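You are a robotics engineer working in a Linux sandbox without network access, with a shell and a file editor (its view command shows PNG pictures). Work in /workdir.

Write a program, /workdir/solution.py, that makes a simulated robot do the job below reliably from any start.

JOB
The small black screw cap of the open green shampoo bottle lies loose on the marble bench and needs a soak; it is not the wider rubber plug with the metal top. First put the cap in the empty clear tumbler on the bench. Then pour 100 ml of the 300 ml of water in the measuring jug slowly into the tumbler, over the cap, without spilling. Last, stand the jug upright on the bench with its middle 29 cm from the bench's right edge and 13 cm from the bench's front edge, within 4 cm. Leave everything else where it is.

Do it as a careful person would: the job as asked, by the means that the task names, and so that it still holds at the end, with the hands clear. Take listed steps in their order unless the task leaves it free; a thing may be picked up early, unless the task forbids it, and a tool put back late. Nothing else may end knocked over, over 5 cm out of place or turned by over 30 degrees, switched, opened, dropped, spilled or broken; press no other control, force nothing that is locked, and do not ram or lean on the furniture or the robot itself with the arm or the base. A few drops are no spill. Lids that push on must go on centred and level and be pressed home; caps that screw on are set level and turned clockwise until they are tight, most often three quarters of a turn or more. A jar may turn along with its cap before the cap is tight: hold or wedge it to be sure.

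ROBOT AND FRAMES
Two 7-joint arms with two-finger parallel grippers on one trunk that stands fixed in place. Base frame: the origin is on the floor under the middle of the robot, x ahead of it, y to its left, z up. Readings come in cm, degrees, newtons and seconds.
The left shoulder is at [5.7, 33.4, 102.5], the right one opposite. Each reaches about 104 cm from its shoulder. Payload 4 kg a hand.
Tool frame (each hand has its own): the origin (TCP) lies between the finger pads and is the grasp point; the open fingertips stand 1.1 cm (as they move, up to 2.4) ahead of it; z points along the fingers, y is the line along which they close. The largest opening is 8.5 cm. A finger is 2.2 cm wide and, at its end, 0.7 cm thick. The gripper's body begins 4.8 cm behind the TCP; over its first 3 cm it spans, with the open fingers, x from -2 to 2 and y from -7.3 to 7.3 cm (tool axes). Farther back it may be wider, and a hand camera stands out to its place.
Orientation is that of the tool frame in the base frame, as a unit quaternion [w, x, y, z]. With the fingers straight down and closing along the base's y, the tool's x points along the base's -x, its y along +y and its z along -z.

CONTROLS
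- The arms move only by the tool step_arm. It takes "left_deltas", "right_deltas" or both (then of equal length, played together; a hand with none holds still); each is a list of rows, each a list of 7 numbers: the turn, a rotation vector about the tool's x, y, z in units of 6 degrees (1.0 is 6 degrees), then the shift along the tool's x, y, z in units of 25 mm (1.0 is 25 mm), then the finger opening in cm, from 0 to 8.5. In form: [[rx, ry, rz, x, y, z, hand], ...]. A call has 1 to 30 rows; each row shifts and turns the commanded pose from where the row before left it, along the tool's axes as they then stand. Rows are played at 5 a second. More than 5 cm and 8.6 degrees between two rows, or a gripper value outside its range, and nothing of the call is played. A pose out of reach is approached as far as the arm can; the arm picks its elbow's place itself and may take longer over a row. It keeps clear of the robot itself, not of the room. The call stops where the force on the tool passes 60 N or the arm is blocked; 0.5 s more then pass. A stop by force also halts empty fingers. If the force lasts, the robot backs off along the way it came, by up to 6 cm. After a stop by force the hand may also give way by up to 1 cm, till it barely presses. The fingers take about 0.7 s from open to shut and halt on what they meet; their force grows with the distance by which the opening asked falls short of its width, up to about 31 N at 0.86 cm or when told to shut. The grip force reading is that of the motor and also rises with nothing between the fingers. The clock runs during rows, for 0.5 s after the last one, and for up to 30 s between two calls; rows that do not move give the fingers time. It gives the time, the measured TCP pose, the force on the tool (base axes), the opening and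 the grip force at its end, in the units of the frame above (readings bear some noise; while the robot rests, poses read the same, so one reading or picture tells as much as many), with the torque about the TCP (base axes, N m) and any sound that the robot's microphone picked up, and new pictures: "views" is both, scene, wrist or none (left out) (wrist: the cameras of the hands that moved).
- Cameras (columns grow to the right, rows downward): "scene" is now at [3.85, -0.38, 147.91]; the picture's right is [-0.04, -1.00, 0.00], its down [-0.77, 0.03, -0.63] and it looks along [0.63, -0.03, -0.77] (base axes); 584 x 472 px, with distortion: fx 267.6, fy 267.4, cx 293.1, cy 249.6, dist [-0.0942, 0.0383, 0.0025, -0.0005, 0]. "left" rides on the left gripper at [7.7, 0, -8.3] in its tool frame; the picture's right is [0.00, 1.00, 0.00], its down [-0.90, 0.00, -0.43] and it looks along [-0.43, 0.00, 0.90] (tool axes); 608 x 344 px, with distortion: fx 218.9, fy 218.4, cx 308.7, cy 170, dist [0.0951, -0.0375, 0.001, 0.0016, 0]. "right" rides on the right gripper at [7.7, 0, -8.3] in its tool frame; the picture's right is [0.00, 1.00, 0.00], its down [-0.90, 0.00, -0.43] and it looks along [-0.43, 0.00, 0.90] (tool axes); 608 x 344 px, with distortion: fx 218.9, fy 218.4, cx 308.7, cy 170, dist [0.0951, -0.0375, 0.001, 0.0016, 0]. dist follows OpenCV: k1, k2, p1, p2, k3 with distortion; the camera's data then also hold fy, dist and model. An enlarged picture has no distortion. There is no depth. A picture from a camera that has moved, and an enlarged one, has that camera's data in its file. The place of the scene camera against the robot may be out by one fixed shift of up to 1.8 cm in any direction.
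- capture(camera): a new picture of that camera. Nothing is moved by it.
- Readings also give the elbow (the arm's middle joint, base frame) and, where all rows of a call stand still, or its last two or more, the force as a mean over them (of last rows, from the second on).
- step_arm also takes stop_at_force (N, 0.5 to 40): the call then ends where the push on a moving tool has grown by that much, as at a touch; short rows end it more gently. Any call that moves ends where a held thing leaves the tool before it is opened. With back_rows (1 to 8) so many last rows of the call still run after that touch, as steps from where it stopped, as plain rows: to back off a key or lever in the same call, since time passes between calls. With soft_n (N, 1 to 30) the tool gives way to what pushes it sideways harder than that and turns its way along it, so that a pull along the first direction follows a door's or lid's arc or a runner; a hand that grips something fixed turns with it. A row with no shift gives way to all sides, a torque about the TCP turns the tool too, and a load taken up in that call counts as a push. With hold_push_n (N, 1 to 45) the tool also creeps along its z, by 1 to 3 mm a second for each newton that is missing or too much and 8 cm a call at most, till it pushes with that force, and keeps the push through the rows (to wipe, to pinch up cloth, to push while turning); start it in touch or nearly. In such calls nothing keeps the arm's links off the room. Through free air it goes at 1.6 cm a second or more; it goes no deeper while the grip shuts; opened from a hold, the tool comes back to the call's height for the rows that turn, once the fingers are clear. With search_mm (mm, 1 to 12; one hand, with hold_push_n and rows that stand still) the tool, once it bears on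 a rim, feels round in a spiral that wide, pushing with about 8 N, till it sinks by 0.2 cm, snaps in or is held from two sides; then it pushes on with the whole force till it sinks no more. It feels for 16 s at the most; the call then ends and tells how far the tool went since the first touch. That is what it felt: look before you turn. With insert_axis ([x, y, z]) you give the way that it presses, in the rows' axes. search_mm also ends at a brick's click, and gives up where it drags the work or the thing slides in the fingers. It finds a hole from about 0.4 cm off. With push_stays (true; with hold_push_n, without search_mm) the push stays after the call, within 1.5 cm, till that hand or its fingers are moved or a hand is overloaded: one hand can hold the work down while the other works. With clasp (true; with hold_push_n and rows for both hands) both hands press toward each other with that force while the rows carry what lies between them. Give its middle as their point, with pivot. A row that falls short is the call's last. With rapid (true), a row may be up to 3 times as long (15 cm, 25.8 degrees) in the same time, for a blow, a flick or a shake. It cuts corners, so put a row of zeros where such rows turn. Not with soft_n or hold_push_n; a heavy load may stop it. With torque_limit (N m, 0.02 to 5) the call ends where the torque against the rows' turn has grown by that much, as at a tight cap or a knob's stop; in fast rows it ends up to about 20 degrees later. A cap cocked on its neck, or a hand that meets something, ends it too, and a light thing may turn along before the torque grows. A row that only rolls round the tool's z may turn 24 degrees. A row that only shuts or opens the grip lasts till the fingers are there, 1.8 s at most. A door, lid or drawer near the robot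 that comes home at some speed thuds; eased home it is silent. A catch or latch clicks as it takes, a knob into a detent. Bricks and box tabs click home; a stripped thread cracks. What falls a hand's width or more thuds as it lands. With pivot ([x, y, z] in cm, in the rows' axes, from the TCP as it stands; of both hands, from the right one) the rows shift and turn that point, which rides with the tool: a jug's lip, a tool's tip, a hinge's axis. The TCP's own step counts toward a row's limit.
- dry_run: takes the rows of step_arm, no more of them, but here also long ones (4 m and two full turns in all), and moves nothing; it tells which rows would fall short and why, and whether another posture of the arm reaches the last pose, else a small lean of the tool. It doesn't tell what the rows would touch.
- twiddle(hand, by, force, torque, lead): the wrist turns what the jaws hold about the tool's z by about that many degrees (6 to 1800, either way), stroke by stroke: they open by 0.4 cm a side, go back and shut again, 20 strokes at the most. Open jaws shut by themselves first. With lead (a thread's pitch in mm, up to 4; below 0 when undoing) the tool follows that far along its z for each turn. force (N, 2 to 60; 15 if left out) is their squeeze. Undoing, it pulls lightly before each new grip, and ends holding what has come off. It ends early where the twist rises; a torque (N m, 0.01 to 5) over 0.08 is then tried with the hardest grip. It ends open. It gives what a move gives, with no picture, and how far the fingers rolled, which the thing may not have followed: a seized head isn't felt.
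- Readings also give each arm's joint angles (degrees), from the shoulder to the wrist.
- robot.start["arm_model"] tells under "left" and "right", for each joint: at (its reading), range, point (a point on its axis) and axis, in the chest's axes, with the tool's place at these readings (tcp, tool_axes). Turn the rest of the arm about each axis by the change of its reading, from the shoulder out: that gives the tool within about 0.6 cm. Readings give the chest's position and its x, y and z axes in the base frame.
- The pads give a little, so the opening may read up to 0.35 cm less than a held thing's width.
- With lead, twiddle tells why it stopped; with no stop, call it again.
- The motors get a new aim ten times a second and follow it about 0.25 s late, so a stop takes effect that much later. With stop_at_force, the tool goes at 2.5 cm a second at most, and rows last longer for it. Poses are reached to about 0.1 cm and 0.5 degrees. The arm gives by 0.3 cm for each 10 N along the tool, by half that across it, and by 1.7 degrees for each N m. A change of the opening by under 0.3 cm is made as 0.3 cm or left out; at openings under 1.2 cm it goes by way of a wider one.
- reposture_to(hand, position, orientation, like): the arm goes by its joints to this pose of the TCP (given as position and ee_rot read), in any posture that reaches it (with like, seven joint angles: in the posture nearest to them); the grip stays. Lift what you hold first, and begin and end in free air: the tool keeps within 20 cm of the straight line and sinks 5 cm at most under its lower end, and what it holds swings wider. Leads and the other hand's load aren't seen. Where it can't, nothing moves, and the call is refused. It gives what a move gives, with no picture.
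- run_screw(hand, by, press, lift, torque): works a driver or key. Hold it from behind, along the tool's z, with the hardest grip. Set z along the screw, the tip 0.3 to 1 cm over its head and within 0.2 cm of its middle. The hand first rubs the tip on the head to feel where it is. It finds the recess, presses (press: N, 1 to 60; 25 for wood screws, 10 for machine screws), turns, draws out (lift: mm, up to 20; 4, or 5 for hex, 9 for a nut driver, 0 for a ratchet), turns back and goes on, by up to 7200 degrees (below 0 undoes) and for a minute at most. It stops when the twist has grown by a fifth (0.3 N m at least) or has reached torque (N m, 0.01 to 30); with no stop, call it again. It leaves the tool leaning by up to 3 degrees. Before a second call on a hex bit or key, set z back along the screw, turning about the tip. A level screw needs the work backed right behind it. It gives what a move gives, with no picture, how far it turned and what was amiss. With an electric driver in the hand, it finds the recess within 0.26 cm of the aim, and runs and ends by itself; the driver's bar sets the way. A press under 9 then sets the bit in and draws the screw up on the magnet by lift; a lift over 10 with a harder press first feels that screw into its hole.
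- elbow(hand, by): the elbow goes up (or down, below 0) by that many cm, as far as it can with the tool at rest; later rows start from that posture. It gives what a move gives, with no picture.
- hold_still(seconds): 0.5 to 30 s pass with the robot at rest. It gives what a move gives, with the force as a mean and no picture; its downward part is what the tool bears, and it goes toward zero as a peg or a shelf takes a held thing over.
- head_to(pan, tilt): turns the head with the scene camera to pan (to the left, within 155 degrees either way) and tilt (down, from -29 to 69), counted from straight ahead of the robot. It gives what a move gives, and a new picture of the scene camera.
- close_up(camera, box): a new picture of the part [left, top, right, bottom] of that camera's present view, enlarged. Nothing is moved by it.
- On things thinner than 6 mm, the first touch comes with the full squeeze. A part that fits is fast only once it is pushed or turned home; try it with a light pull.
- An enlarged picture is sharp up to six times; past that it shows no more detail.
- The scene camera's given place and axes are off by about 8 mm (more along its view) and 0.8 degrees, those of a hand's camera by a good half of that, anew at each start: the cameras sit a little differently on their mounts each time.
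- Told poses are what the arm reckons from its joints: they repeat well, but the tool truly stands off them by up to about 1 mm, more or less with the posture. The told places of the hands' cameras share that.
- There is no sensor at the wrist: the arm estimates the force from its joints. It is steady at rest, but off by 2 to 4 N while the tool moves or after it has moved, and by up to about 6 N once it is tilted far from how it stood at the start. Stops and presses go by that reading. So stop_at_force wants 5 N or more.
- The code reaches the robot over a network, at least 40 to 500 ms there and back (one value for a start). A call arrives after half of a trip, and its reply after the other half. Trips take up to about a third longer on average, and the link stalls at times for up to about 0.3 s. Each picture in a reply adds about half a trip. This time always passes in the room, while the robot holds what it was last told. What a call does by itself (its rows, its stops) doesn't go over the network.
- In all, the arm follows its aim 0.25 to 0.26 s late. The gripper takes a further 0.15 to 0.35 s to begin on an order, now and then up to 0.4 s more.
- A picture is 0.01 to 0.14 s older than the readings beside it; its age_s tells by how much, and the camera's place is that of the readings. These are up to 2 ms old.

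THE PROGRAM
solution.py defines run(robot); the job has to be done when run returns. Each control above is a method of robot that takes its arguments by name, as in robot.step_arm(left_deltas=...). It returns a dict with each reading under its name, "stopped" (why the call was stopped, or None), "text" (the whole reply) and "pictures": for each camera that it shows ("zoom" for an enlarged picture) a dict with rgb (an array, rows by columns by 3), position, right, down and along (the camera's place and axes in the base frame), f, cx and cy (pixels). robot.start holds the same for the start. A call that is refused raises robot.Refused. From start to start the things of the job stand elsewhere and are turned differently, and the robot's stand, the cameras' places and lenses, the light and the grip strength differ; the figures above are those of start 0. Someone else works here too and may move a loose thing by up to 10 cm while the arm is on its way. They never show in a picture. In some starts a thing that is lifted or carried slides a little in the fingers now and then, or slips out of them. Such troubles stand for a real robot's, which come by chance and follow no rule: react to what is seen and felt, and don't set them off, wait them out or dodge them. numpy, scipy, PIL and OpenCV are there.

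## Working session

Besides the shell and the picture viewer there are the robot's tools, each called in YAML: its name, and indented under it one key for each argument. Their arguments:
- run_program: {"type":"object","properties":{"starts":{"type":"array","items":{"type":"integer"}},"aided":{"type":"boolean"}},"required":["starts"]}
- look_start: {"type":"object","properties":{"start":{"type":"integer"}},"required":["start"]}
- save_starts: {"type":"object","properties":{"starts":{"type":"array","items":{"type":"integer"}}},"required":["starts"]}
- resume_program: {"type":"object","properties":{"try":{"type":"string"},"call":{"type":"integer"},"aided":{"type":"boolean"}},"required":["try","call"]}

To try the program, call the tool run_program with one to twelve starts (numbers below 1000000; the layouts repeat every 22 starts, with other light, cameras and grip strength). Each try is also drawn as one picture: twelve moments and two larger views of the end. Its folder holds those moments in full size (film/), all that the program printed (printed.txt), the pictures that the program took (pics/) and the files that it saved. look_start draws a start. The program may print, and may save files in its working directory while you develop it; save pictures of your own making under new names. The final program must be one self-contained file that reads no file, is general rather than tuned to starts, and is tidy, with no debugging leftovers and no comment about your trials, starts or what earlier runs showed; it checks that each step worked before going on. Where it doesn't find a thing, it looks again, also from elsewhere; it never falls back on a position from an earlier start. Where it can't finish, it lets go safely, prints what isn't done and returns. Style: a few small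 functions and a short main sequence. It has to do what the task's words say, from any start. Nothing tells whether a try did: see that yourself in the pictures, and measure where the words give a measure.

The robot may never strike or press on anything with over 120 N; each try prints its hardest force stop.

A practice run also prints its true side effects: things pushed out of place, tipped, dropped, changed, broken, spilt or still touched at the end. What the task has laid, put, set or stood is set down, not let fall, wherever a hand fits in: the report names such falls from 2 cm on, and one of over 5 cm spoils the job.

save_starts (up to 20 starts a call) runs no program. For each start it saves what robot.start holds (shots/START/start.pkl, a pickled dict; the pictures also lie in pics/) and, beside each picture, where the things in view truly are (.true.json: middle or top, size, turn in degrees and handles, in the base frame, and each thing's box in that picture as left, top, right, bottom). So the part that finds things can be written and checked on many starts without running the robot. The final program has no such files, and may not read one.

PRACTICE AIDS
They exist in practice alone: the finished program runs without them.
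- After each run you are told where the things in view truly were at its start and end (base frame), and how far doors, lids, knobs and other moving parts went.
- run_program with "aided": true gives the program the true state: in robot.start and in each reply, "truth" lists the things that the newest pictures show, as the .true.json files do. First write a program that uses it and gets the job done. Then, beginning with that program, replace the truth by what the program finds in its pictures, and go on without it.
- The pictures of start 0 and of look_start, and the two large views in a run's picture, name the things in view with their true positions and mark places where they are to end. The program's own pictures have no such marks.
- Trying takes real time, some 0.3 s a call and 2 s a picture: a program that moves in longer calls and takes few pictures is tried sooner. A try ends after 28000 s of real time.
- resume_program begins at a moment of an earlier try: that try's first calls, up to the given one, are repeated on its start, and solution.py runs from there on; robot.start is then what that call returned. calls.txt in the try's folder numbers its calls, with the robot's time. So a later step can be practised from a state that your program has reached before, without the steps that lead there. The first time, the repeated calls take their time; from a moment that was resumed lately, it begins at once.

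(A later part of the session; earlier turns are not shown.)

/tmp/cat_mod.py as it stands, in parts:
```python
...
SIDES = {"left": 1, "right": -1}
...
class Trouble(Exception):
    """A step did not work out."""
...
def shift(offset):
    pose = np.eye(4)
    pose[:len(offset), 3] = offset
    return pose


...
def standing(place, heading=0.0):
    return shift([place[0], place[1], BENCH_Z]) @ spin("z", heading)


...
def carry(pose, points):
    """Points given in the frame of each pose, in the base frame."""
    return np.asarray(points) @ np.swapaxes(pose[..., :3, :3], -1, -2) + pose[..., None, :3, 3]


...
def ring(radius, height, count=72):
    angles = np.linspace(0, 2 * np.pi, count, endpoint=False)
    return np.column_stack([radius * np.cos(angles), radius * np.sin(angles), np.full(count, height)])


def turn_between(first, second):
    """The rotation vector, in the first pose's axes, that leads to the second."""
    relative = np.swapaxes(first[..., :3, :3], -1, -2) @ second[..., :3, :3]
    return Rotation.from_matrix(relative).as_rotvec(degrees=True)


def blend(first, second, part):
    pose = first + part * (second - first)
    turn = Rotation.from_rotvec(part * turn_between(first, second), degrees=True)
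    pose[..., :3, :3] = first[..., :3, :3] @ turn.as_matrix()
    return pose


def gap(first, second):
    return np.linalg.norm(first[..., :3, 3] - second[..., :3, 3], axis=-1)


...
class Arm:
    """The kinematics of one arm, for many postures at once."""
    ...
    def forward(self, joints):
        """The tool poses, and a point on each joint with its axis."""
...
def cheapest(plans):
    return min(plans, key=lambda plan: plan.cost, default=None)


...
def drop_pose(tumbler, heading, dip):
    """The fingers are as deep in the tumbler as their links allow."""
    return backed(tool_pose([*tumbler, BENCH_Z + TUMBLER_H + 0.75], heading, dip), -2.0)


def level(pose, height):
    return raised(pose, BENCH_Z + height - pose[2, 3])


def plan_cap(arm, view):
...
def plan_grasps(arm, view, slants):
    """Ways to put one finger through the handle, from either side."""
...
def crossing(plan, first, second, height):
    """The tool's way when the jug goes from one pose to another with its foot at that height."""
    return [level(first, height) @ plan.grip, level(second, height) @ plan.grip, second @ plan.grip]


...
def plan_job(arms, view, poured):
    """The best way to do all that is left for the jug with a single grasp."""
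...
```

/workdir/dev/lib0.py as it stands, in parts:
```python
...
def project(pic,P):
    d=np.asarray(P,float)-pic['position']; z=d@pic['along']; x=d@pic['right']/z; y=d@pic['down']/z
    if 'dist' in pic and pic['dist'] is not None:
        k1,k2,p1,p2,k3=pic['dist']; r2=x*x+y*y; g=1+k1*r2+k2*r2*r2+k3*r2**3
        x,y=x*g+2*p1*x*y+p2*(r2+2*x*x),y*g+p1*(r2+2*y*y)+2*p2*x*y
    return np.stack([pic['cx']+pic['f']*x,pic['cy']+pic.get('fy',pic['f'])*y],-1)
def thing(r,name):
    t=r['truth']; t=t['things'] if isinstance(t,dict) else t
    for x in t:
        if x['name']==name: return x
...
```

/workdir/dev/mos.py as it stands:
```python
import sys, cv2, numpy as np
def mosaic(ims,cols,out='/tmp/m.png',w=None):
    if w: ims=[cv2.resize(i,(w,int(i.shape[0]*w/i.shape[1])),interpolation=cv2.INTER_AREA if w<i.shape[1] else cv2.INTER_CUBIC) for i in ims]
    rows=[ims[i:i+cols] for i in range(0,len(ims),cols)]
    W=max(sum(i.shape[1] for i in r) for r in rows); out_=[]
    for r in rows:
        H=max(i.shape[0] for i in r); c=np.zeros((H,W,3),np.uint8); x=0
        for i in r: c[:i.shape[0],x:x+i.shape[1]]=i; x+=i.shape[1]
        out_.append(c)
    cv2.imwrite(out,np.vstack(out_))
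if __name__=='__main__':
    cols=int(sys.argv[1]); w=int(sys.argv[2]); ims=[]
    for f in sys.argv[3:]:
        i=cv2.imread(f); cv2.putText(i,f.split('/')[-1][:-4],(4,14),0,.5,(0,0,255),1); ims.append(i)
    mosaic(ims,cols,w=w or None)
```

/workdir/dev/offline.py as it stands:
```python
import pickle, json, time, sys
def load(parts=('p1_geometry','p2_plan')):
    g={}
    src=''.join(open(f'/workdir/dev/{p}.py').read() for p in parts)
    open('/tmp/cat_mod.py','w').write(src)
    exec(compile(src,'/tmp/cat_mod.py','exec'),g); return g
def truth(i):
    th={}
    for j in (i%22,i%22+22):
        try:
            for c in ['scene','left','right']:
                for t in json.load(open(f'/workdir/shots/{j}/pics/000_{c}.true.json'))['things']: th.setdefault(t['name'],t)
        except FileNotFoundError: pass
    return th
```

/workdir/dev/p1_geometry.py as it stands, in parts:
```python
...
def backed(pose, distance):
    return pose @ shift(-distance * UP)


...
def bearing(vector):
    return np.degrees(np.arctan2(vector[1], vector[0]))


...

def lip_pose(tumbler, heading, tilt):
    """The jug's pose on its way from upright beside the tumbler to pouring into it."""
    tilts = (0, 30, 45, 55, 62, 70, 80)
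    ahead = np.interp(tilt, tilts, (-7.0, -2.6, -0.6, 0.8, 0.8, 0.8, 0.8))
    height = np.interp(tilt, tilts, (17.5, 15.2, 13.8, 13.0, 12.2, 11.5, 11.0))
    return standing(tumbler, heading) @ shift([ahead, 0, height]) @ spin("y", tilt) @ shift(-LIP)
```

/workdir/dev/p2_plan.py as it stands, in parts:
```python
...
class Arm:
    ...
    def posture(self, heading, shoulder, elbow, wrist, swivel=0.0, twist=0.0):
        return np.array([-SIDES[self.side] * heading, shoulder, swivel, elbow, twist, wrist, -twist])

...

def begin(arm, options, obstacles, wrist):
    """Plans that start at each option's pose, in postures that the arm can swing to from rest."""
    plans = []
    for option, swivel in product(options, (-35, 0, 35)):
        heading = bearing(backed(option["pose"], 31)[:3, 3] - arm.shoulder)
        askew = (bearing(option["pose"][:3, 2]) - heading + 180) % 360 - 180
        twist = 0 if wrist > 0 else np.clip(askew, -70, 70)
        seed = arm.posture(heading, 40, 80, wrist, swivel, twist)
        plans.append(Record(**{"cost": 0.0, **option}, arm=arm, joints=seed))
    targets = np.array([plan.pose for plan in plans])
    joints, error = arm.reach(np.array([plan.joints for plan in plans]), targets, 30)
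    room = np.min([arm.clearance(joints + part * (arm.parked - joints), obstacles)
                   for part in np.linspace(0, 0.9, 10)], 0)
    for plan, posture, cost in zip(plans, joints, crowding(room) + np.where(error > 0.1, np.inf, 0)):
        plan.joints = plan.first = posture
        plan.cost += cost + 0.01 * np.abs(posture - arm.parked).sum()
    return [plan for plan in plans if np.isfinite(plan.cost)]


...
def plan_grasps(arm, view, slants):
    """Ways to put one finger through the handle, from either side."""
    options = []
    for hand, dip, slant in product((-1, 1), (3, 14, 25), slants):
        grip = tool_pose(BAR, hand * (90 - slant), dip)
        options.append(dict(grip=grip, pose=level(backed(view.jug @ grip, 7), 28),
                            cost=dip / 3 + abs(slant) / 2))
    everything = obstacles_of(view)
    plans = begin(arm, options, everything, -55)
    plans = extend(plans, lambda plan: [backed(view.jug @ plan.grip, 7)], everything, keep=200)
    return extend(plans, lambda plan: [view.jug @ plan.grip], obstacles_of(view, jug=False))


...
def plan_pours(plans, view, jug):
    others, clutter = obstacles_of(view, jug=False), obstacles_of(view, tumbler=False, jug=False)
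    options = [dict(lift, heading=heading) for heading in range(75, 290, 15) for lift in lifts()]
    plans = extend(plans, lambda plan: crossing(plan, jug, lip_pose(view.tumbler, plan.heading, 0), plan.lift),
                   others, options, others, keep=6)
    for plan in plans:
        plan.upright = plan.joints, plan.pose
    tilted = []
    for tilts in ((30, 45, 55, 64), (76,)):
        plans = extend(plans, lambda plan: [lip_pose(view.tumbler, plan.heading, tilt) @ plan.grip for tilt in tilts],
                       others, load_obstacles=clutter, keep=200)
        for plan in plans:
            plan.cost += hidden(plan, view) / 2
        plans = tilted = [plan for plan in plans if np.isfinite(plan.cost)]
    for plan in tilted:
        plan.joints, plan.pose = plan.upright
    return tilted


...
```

View /tmp/m.png

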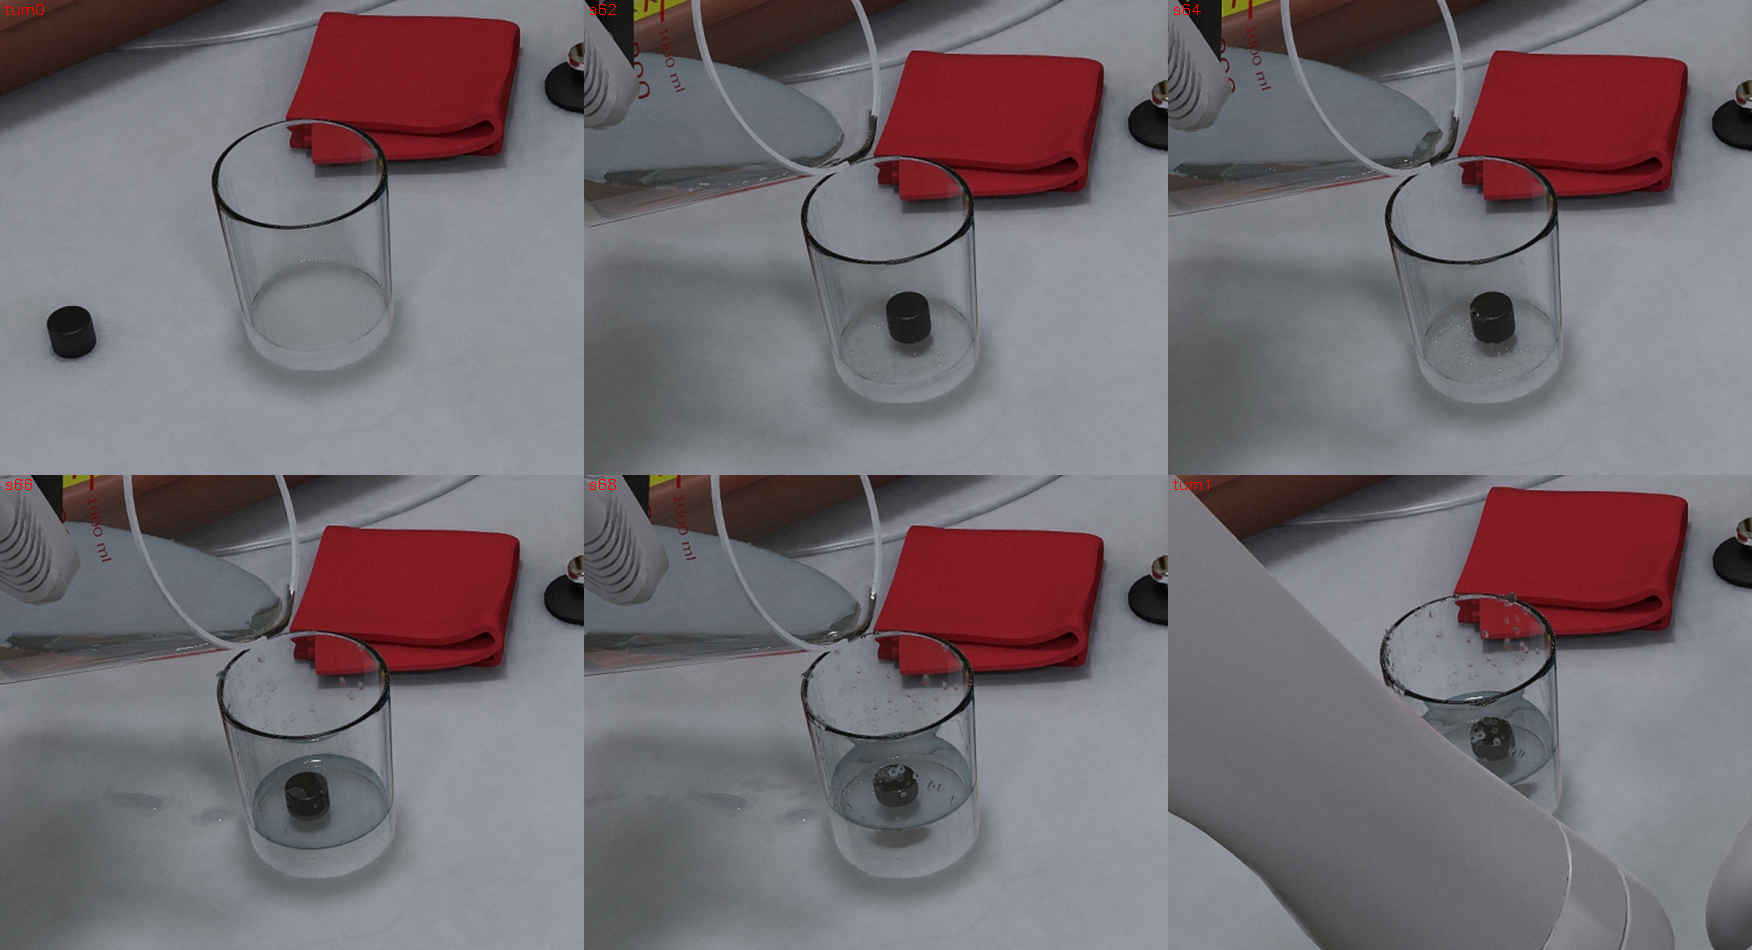

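```bash
cd /workdir; python3 - <<'E'
import re
p='dev/p2_plan.py'; s=open(p).read()
s=s.replace('''    for option, swivel in product(options, (-35, 0, 35)):
        heading = bearing(backed(option["pose"], 31)[:3, 3] - arm.shoulder)
        askew = (bearing(option["pose"][:3, 2]) - heading + 180) % 360 - 180
        twist = 0 if wrist > 0 else np.clip(askew, -70, 70)
        seed = arm.posture(heading, 40, 80, wrist, swivel, twist)
''','''    for option, swivel, twist in product(options, (-35, 0, 35), twists):
        heading = bearing(backed(option["pose"], 31)[:3, 3] - arm.shoulder)
        seed = arm.posture(heading, 40, 80, wrist, swivel, twist)
''').replace('def begin(arm, options, obstacles, wrist):','def begin(arm, options, obstacles, wrist, twists=(0,)):')
s=s.replace('plans = begin(arm, options, everything, -55)','plans = begin(arm, options, everything, -55, (-55, 55))')
s=s.replace('product((-1, 1), (3, 14, 25), slants)','product((-1, 1), (3, 14, 25, 36), slants)')
s=s.replace('lip_pose(view.tumbler, plan.heading, 0), plan.lift)','lip_pose(view.tumbler, plan.heading, 0, plan.lift), plan.lift)')
s=s.replace('[lip_pose(view.tumbler, plan.heading, tilt) @ plan.grip for tilt in tilts]','[lip_pose(view.tumbler, plan.heading, tilt, plan.lift) @ plan.grip for tilt in tilts]')
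open(p,'w').write(s)
p='dev/p1_geometry.py'; s=open(p).read()
s=s.replace('def lip_pose(tumbler, heading, tilt):','def lip_pose(tumbler, heading, tilt, lift=3.0):')
s=s.replace("(17.5, 15.2, 13.8, 13.0, 12.2, 11.5, 11.0))\n","(17.5, 15.2, 13.8, 13.0, 12.2, 11.5, 11.0))\n    height += (lift - 3) * max(0, 1 - tilt / 55)\n")
open(p,'w').write(s)
E
python3 dev/plan_test.py
```

```text
0 cap (np.float64(4.7), array([-8., 86.,  0.]), array([-25.,  86.])) 0.8s | yaw 158 left 0 0 0 None right 2 0 0 None 0.5s
1 cap (np.float64(7.0), array([-33.,  86.,   0.]), array([-42.,  78.])) 0.7s | yaw -31 left 0 0 0 None right 9 9 66 (np.float64(25.6), -89, 3, 120, 7.5, 7.5) 2.1s
2 cap (np.float64(5.7), array([-4., 78.,  0.]), array([-19.,  86.])) 0.5s | yaw -94 left 4 1 3 (np.float64(168.4), -89, 25, 75, 3, 3) right 18 40 116 (np.float64(16.6), -89, 3, 135, 3, 3) 2.0s
3 cap (np.float64(5.9), array([ 0., 78.,  0.]), array([-22.,  86.])) 0.4s | yaw 68 left 5 9 32 (np.float64(84.0), 89, 25, 240, 12, 12) right 4 0 0 None 1.2s
4 cap (np.float64(6.9), array([-33.,  86.,   0.]), array([-44.,  78.])) 0.6s | yaw 68 left 11 12 14 (np.float64(29.6), 89, 3, 255, 12, 12) right 3 0 0 None 1.5s
5 cap (np.float64(4.5), array([ 0., 86.,  0.]), array([-14.,  86.])) 0.6s | yaw -56 left 0 0 0 None right 20 40 111 (np.float64(14.0), -89, 3, 135, 3, 3) 1.5s
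6 cap (np.float64(4.7), array([-8., 86.,  0.]), array([-27.,  86.])) 0.4s | yaw -120 left 12 3 12 (np.float64(55.4), -89, 36, 75, 3, 3) right 12 41 114 (np.float64(16.4), -89, 3, 135, 3, 3) 2.1s
7 cap (np.float64(11.6), array([-32.,  70.,   0.]), array([-41.,  70.])) 0.3s | yaw -103 left 4 9 6 (np.float64(73.5), -89, 25, 75, 3, 3) right 15 31 125 (np.float64(15.2), -89, 3, 120, 3, 3) 2.2s
8 cap (np.float64(7.8), array([-4., 78.,  0.]), array([-22.,  78.])) 0.4s | yaw -164 left 21 0 0 None right 0 0 0 None 0.5s
9 cap (np.float64(7.8), array([-24.,  78.,   0.]), array([-35.,  78.])) 0.4s | yaw 152 left 0 0 0 None right 14 0 0 None 0.4s
10 cap (np.float64(10.1), array([-4., 78.,  0.]), array([-11.,  70.])) 0.3s | yaw -90 left 3 13 53 (np.float64(33.8), -89, 36, 90, 3, 3) right 11 9 71 (np.float64(26.2), -89, 3, 120, 12, 7.5) 1.8s
11 cap (np.float64(12.7), array([-28.,  70.,   0.]), array([-12.,  70.])) 0.4s | yaw 102 left 11 10 16 (np.float64(31.4), 89, 3, 270, 12, 12) right 17 0 0 None 1.7s
12 cap (np.float64(4.7), array([-4., 86.,  0.]), array([-18.,  86.])) 0.5s | yaw -147 left 24 0 0 None right 1 0 0 None 0.8s
13 cap (np.float64(6.0), array([-54.,  86.,   0.]), array([-62.,  86.])) 0.4s | yaw 45 left 21 11 18 (np.float64(34.8), 89, 14, 255, 12, 12) right 0 0 0 None 1.1s
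14 cap (np.float64(9.9), array([-24.,  78.,   0.]), array([-33.,  70.])) 0.4s | yaw 75 left 12 11 17 (np.float64(28.5), 89, 3, 270, 12, 12) right 7 0 0 None 1.9s
15 cap (np.float64(9.7), array([51., 70.,  0.]), array([59., 78.])) 0.6s | yaw -161 left 15 2 23 (np.float64(45.7), -89, 14, 90, 12, 3) right 0 0 0 None 1.2s
16 cap (np.float64(10.1), array([-4., 78.,  0.]), array([-32.,  70.])) 0.4s | yaw 85 left 6 0 0 None right 6 2 6 (np.float64(53.2), 89, 36, 270, 12, 12) 1.1s
17 cap (np.float64(9.3), array([-8., 86.,  0.]), array([-15.,  70.])) 0.4s | yaw -57 left 0 0 0 None right 21 20 66 (np.float64(21.2), -89, 3, 120, 7.5, 7.5) 1.4s
18 cap (np.float64(17.5), array([-57.,  70.,  30.]), array([-64.,  86.])) 0.4s | yaw -134 left 22 0 0 None right 4 3 60 (np.float64(85.9), -89, 25, 135, 7.5, 3) 1.2s
19 cap (np.float64(8.7), array([51., 78.,  0.]), array([57., 78.])) 0.4s | yaw -129 left 17 3 30 (np.float64(26.7), -89, 14, 90, 3, 3) right 2 0 0 None 1.5s
20 cap (np.float64(4.6), array([ 0., 86.,  0.]), array([-18.,  86.])) 0.6s | yaw -108 left 3 3 24 (np.float64(41.6), -89, 36, 90, 3, 3) right 9 24 119 (np.float64(21.0), -89, 3, 135, 3, 3) 2.1s
21 cap (np.float64(10.0), array([-50.,  70.,   0.]), array([-7., 86.])) 0.4s | yaw -63 left 3 3 36 (np.float64(57.6), -89, 25, 90, 3, 3) right 19 15 116 (np.float64(17.8), -89, 3, 120, 3, 3) 2.0s
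```

```bash
cd /workdir; cat > dev/p3_robot.py <<'E'
# ---------------------------------------------------------------- the robot

class Bot:
    """The robot with its latest readings."""

    def __init__(self, robot):
        self.robot, self.state = robot, dict(robot.start)
        self.arms = {side: Arm(robot.start, side) for side in SIDES}
        self.opening = dict.fromkeys(SIDES, 8.5)

    def call(self, control, **arguments):
        try:
            reply = getattr(self.robot, control)(**arguments)
        except self.robot.Refused as refusal:
            raise Trouble(f"{control} was refused: {refusal}") from None
        self.state.update(reply)
        return reply

    def pose(self, side):
        pose = shift(self.state[f"{side}_position"])
        pose[:3, :3] = Rotation.from_quat(np.roll(self.state[f"{side}_ee_rot"], -1)).as_matrix()
        return pose

    def follow(self, side, poses, **options):
        """Play one row for each pose. Returns why the arm stopped early, if it did."""
        rows = [[*turn_between(a, b) / 6, *(np.linalg.inv(a) @ b)[:3, 3] / 2.5, self.opening[side]]
                for a, b in zip([self.pose(side), *poses], poses)]
        for first in range(0, len(rows), 30):
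            deltas = {f"{side}_deltas": np.array(rows[first:first + 30]).tolist()}
            stopped = self.call("step_arm", **deltas, **options)["stopped"]
            if stopped:
                return stopped
        return None

    def move(self, side, *stations, speed=15.0, **options):
        """Go through the stations, easing in and out, and make sure of arriving."""
        poses = []
        for a, b in zip([self.pose(side), *stations], stations):
            length = max(gap(a, b), np.linalg.norm(turn_between(a, b)) / 2.2)
            count = int(7.9 * length / speed) + 1
            poses += [blend(a, b, (1 - np.cos(np.pi * step / count)) / 2) for step in range(1, count + 1)]
        stopped = self.follow(side, poses, **options)
        reached = self.pose(side)
        if stopped or gap(reached, stations[-1]) > 0.8 or np.linalg.norm(turn_between(reached, stations[-1])) > 3:
            raise Trouble(f"the {side} hand did not arrive: {stopped or 'it fell short'}")

    def swing(self, side, joints):
        """Take an empty hand through free air to the posture."""
        pose = self.arms[side].forward(joints[None])[0][0]
        orientation = np.roll(Rotation.from_matrix(pose[:3, :3]).as_quat(), 1)
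        reply = self.call("reposture_to", hand=side, position=pose[:3, 3].tolist(),
                          orientation=orientation.tolist(), like=joints.tolist())
        if reply["stopped"]:
            raise Trouble(f"the {side} arm was stopped: {reply['stopped']}")

    def park(self, side):
        if np.abs(self.state[f"{side}_joint angles"] - self.arms[side].parked).max() > 8:
            self.swing(side, self.arms[side].parked)

    def grip(self, side, opening):
        """Drive the fingers and return the width at which they end."""
        self.opening[side] = opening
        self.call("step_arm", **{f"{side}_deltas": [[0, 0, 0, 0, 0, 0, opening]]})
        return self.state[f"{side}_opening"]


E
cat > dev/aided.py <<'E'
import sys; sys.path.insert(0,'/workdir/dev')
from offline import load
import pickle, json, time
globals().update(load(('p1_geometry','p2_plan','p3_robot')))
from lib0 import project, thing
np.set_printoptions(precision=2,suppress=True,linewidth=170)
def true_view(r):
    t=r['truth']; t=t['things'] if isinstance(t,dict) else t
    lids=[x for x in t if x['name']=='lid' and x['centre'][1]>-2 and x['centre'][2]<84]
    j=thing(r,'measuring jug'); lid=np.array(lids[0]['centre'][:2]); o=lid-[72,24]
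    box=lambda x0,x1,y0,y1,h: np.array([(x+o[0],y+o[1],80+z) for x in np.arange(x0,x1+.1,1.5) for y in np.arange(y0,y1+.1,1.5) for z in np.arange(1,h+.1,1.5)])
    cl=[box(86,100,5,17,3),box(92,108,-38,4,4),box(85,112,18,50,11),box(95,102,36,45,26)]
    for x in t:
        if x['name']=='shampoo miniature' and x['centre'][1]>0: cl.append(carry(standing(x['centre']),np.vstack([ring(1.2,z,8) for z in(1,3,5.4)])))
    return Record(cap=lid,tumbler=np.array(thing(r,'tumbler')['centre'][:2]),jug=standing(j['centre'],j['yaw']+180)@shift([2.45,0,0]),clutter=np.vstack(cl),goal=o+[73,-30],eye=np.array(r['pictures']['scene']['position']))
def keep(b,name,r,cam):
    pic=r['pictures'][cam]; st={k:v for k,v in b.state.items() if k not in('pictures','arm_model','truth')}
    pickle.dump(dict(pic=pic,state=st,truth=r.get('truth')),open(f'{name}.pkl','wb')); cv2.imwrite(f'{name}.png',pic['rgb'][...,::-1]); return pic
def snap(b,cam,name): return keep(b,name,b.call('capture',camera=cam),cam)
def zoom_at(b,cam,pic,P,size,name):
    u,v=project(pic,P); h=pic['f']*size/2/np.linalg.norm(np.array(P)-pic['position']); H,W=pic['rgb'].shape[:2]; a=W/H
    return keep(b,name,b.call('close_up',camera=cam,box=[int(round(q)) for q in (max(0,u-h*a),max(0,v-h),min(W,u+h*a),min(H,v+h))]),'zoom')
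E
cat > solution.py <<'E'
import sys; sys.path.insert(0,'/workdir/dev')
from aided import *
def run(robot):
    b=Bot(robot)
    for s in SIDES: b.park(s)
    r=b.call('head_to',pan=0,tilt=42); v=true_view(r); ps=keep(b,'scene',r,'scene')
    c=plan_cap(b.arms['left'],v); h='left'
    b.opening[h]=4.0
    b.swing(h,c.first); b.move(h,level(c.grasp,8),c.grasp); print('cap',b.grip(h,0))
    d=drop_pose(v.tumbler,*c.drop)
    b.move(h,level(c.grasp,17),level(d,17),d); b.grip(h,2.7); b.move(h,level(d,22)); b.park(h)
    p=plan_job(b.arms.values(),v,False); h=p.arm.side; print(h,p.cost,p.heading,p.lift)
    b.opening[h]=3.6; g=v.jug@p.grip
    b.swing(h,p.first); b.move(h,backed(g,7)); b.move(h,g,speed=8); print('jug',b.grip(h,0))
    b.move(h,*crossing(p,v.jug,lip_pose(v.tumbler,p.heading,0,p.lift),p.lift)[:2],speed=10)
    b.move(h,*[lip_pose(v.tumbler,p.heading,t,p.lift)@p.grip for t in(30,45)],speed=8)
    zoom_at(b,'scene',ps,[*v.tumbler,88],24,'t45')
    pickle.dump(dict(side=h,grip=p.grip,heading=p.heading,lift=p.lift,tumbler=v.tumbler,ps=ps),open('/workdir/dev/pourstate.pkl','wb'))
    print(b.state['time_s'])
E
python3 - <<'E'
import sys; sys.path.insert(0,'/workdir/dev')
from aided import *
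P=[]
for i in range(40):
    st=pickle.load(open(f'/workdir/shots/{i}/start.pkl','rb')); P.append(st['left_position']+st['right_position'])
print(np.min(P,0),np.max(P,0)); a=Arm(st,'left'); print(a.forward(a.parked[None])[0])
E
```

```text
[ 26.84  14.71 110.28  33.94 -23.72 110.22] [ 43.36  61.22 121.49  45.26  -6.32 120.25]
[[[  0.77   0.64  -0.    32.95]
  [  0.64  -0.77  -0.    55.41]
  [ -0.     0.    -1.   115.1 ]
  [  0.     0.     0.     1.  ]]]
```

run_program:
  starts: [5]
  aided: true

```text
start 5: the program ran to its end; ended at 66 s after 17 calls; force stops 0; side effects: jug tipped; jug is still touched; picture: runs/012_start5/film.png
truly, at the start (base frame, cm): lid middle [72.0, 34.0, 80.8], turned -90.0 degrees; tumbler middle [68.6, 17.8, 84.6], turned 6.0 degrees; measuring jug middle [79.6, -7.2, 87.3], turned -56.0 degrees; front strip top [72.8, 7.2, 80.0], turned -90.0 degrees; bathroom door middle [27.5, 92.1, 100.4], turned to 0.0 degrees (shut 0.0, open 88.0)
truly, at the end (base frame, cm): tumbler middle [68.6, 17.8, 84.6], turned 6.0 degrees; measuring jug middle [76.6, 9.6, 94.8], turned -47.0 degrees; front strip top [72.8, 7.2, 80.0], turned -90.0 degrees; nail brush middle [94.5, 3.0, 81.7], turned -96.0 degrees; toilet cloth middle [92.3, 20.9, 81.2], its own corners [[87.6, 26.6, 80.3], [87.1, 25.7, 80.8], [85.5, 24.9, 81.0], [87.4, 26.6, 82.0]], 28% lying open; sponge middle [103.0, 4.5, 81.6]; glass cloth middle [99.5, -9.7, 81.1], its own corners [[93.4, -3.6, 80.3], [93.0, -4.7, 80.8], [91.6, -5.6, 81.1], [93.7, -3.5, 81.8]], 28% lying open; empty soap box middle [88.7, -22.5, 80.8], turned -87.0 degrees; shower cap box middle [95.5, -21.5, 80.8], turned -94.0 degrees; bathroom door middle [27.5, 92.1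, 100.4], turned to 0.0 degrees (shut 0.0, open 88.0); soap box middle [103.5, -21.5, 80.8], turned -84.0 degrees; shampoo miniature middle [66.3, 44.8, 82.7], turned -55.0 degrees; cleaning tub middle [104.4, 39.1, 84.1], turned -47.0 degrees; soap wrapper middle [98.4, -26.9, 80.7], its own corners [[95.5, -24.5, 80.0], [95.4, -29.3, 80.0], [101.4, -29.5, 80.0], [101.5, -24.6, 80.0]], 70% lying open
truly, parts that move: bathroom door turns from 0 (shut) to 88 (open) degrees: 0 at the start, 0 to 0 on the way, 0 at the end; spray trigger turns from 0 (shut) to 20 (open) degrees: -0 at the start, -0 to -0 on the way, -0 at the end; empty soap box flap turns from 0 (shut) to 88 (open) degrees: 62 at the start, 62 to 62 on the way, 62 at the end
cap 2.04
right 14.00620448907406 135 3
jug 1.25
65.0
```

```bash
cd /workdir; cat runs/012_start5/calls.txt | cut -c1-150; cat > dev/pourlib.py <<'E'
import sys; sys.path.insert(0,'/workdir/dev')
from aided import *
def resume(robot,start=5):
    st=pickle.load(open(f'/workdir/shots/{start}/start.pkl','rb'))
    real=robot.start; merged={**st,**real}; merged['arm_model']=st['arm_model']
    class R:
        def __getattr__(s,k): return merged if k=='start' else getattr(robot,k)
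    b=Bot(R()); S=Record(**pickle.load(open('/workdir/dev/pourstate.pkl','rb')))
    b.opening[S.side]=0; b.call('hold_still',seconds=.5)
    return b,S
def tilt_of(b,S):
    J=b.pose(S.side)@np.linalg.inv(S.grip); return np.degrees(np.arccos(J[2,2]))
def ramp(b,S,tilts):
    st=b.follow(S.side,[lip_pose(S.tumbler,S.heading,t,S.lift)@S.grip for t in tilts])
    print('t',b.state['time_s'],'tilt',round(tilt_of(b,S),2),st,flush=True)
def look(b,S,name,size=20,z=87):
    zoom_at(b,'scene',S.ps,[*S.tumbler,z],size,name)
E
cat > solution.py <<'E'
import sys; sys.path.insert(0,'/workdir/dev')
from pourlib import *
def run(robot):
    b,S=resume(robot); t0=time.time()
    ramp(b,S,np.linspace(45,58,13)[1:]); look(b,S,'p0')
    ramp(b,S,np.linspace(58,67,19)[1:]); look(b,S,'p1'); look(b,S,'p2'); look(b,S,'p3');look(b,S,'p4')
    ramp(b,S,[65,62,58,54,51,50]); look(b,S,'p5')
    print(time.time()-t0)
E
```

```text
1 7.5 s reposture_to
2 15.8 s reposture_to
3 17.1 s head_to
4 21.5 s reposture_to
5 24.5 s step_arm
6 26.0 s step_arm
7 31.2 s step_arm
8 32.8 s step_arm
9 35.2 s step_arm
10 38.5 s reposture_to
11 49.7 s reposture_to
12 52.5 s step_arm
13 54.7 s step_arm
14 56.2 s step_arm
15 60.0 s step_arm
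16 65.0 s step_arm
17 65.3 s close_up
```

resume_program:
  try: "012_start5"
  call: 17

```text
start 5: the program ran to its end; ended at 79 s after 10 calls; force stops 0; side effects: jug tipped; jug is still touched; picture: runs/013_start5/film.png
truly, at the start (base frame, cm): lid middle [72.0, 34.0, 80.8], turned -90.0 degrees; tumbler middle [68.6, 17.8, 84.6], turned 6.0 degrees; measuring jug middle [79.6, -7.2, 87.3], turned -56.0 degrees; front strip top [72.8, 7.2, 80.0], turned -90.0 degrees; bathroom door middle [27.5, 92.1, 100.4], turned to 0.0 degrees (shut 0.0, open 88.0)
truly, at the end (base frame, cm): tumbler middle [68.6, 17.8, 84.6], turned 6.0 degrees; measuring jug middle [75.8, 9.9, 95.4], turned -48.0 degrees; front strip top [72.8, 7.2, 80.0], turned -90.0 degrees; toilet cloth middle [92.3, 20.9, 81.2], its own corners [[87.6, 26.6, 80.3], [87.1, 25.7, 80.8], [85.5, 24.9, 81.0], [87.4, 26.6, 82.0]], 28% lying open; sponge middle [103.0, 4.5, 81.6]; glass cloth middle [99.5, -9.7, 81.1], its own corners [[93.4, -3.6, 80.3], [93.0, -4.7, 80.8], [91.6, -5.6, 81.1], [93.7, -3.5, 81.8]], 28% lying open; bathroom door middle [27.5, 92.1, 100.4], turned to 0.0 degrees (shut 0.0, open 88.0); shower cap box middle [95.5, -21.5, 80.8], turned -94.0 degrees; shampoo miniature middle [66.3, 44.8, 82.7], turned -55.0 degrees; cleaning tub middle [104.4, 39.1, 84.1], turned -47.0 degrees
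truly, parts that move: bathroom door turns from 0 (shut) to 88 (open) degrees: 0 at the start, 0 to 0 on the way, 0 at the end; spray trigger turns from 0 (shut) to 20 (open) degrees: -0 at the start, -0 to -0 on the way, -0 at the end; empty soap box flap turns from 0 (shut) to 88 (open) degrees: 62 at the start, 62 to 62 on the way, 62 at the end
t 69.9 tilt 57.81 None
t 74.7 tilt 66.73 None
t 78.3 tilt 50.47 None
288.243057012558
```

```bash
cd /workdir; tail -10 runs/013_start5/calls.txt; python3 dev/mos.py 3 584 runs/013_start5/p?.png
```

```text
18 66.7 s hold_still
19 69.9 s step_arm
20 70.2 s close_up
21 74.7 s step_arm
22 75.0 s close_up
23 75.4 s close_up
24 75.8 s close_up
25 76.2 s close_up
26 78.3 s step_arm
27 78.6 s close_up
```

View /tmp/m.png

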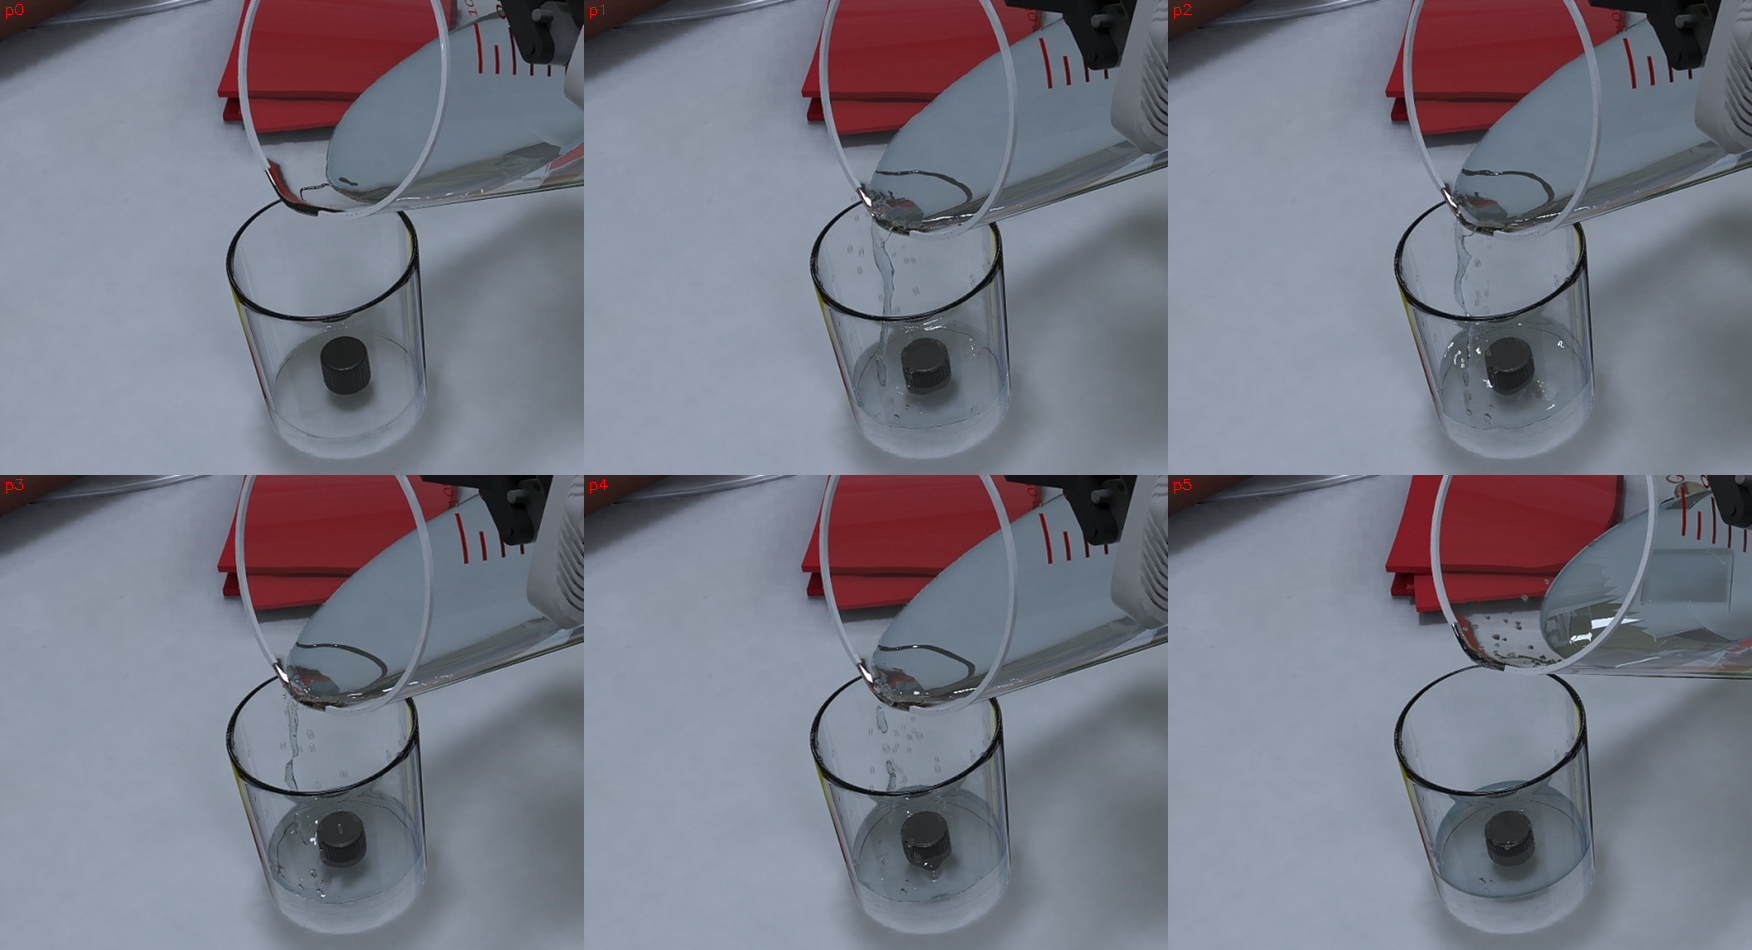

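```bash
cd /workdir; cat > dev/gather.py <<'E'
import sys; sys.path.insert(0,'/workdir/dev')
from aided import *
import os
def upd(v,r):
    t=r['truth']; t=t['things'] if isinstance(t,dict) else t; moved=[]
    for x in t:
        if x['name']=='lid' and x['centre'][1]>-2 and x['centre'][2]<84:
            if np.linalg.norm(v.cap-x['centre'][:2])>1: moved.append(('cap',v.cap,x['centre']))
            v.cap=np.array(x['centre'][:2])
        if x['name']=='tumbler':
            if np.linalg.norm(v.tumbler-x['centre'][:2])>1: moved.append(('tum',v.tumbler,x['centre']))
            v.tumbler=np.array(x['centre'][:2])
        if x['name']=='measuring jug':
            j=standing(x['centre'],x['yaw']+180)@shift([2.45,0,0])
            if gap(j,v.jug)>1: moved.append(('jug',v.jug[:2,3],j[:2,3],bearing(v.jug[:2,0]),bearing(j[:2,0])))
            v.jug=j
    return moved
def run(robot):
    b=Bot(robot); T0=time.time(); log=open('times.txt','w'); call=b.call
    def timed(c,**k):
        t=time.time(); r=call(c,**k); print(c,r.get('time_s'),round(time.time()-t,1),file=log,flush=True); return r
    b.call=timed
    def see(cam,name):
        r=b.call('capture',camera=cam); keep(b,name,r,cam); m=[x for x in upd(v,r) if not(x[0]=='cap' and name in('c3','t1','j1','j2','scene2'))]
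        if m: print('MOVED at',name,b.state['time_s'],m)
        return m
    for s in SIDES: b.park(s)
    r=b.call('head_to',pan=0,tilt=42); v=true_view(r); ps=keep(b,'scene',r,'scene')
    for k,y in enumerate((44,0,-44)): zoom_at(b,'scene',ps,[82,y,84],45,f'tile{k}')
    zoom_at(b,'scene',ps,carry(v.jug,[[0,0,7]])[0],26,'jugz')
    try:
        h='left'; b.opening[h]=4.4; b.grip(h,4.4)
        c=plan_cap(b.arms[h],v); b.swing(h,c.first)
        if see(h,'c1'): c=plan_cap(b.arms[h],v); b.swing(h,c.first)
        b.move(h,level(c.grasp,8))
        if see(h,'c2'): b.move(h,level(c.grasp,22)); c=plan_cap(b.arms[h],v); b.swing(h,c.first); b.move(h,level(c.grasp,8))
        b.move(h,c.grasp); w=b.grip(h,0)
        if w<1.5: print('missed',w); see(h,'miss')
        b.move(h,level(c.grasp,17),level(drop_pose(v.tumbler,*c.drop),17)); see(h,'t1')
        d=drop_pose(v.tumbler,*c.drop); b.move(h,level(d,13),d); b.grip(h,2.7); b.move(h,level(d,22))
    except Trouble as e:
        print('trouble',e,b.state['time_s'],b.pose(h)[:3,3]); see(h,'lost'); b.move(h,level(b.pose(h),22))
    b.park(h); see('scene','scene2')
    zoom_at(b,'scene',ps,[*v.tumbler,87],22,'tumz')
    p=plan_job(b.arms.values(),v,False) or cheapest(sum((plan_grasps(a,v,(0,)) for a in b.arms.values()),[]))
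    if not p: print('no grasp'); return
    h=p.arm.side; b.grip(h,3.6); g=v.jug@p.grip; pickle.dump(p.grip,open('grip.dat','wb'))
    b.swing(h,p.first)
    if see(h,'j1'): return
    b.move(h,backed(g,7)); see(h,'j2')
    zoom_at(b,'scene',ps,carry(v.jug,[[0,0,7]])[0],26,'jugz2')
    print(h,'real',round(time.time()-T0),time.strftime('%X'))
E
cat > solution.py <<'E'
import sys; sys.path.insert(0,'/workdir/dev')
from gather import run
E
```

```text
(no output)
```

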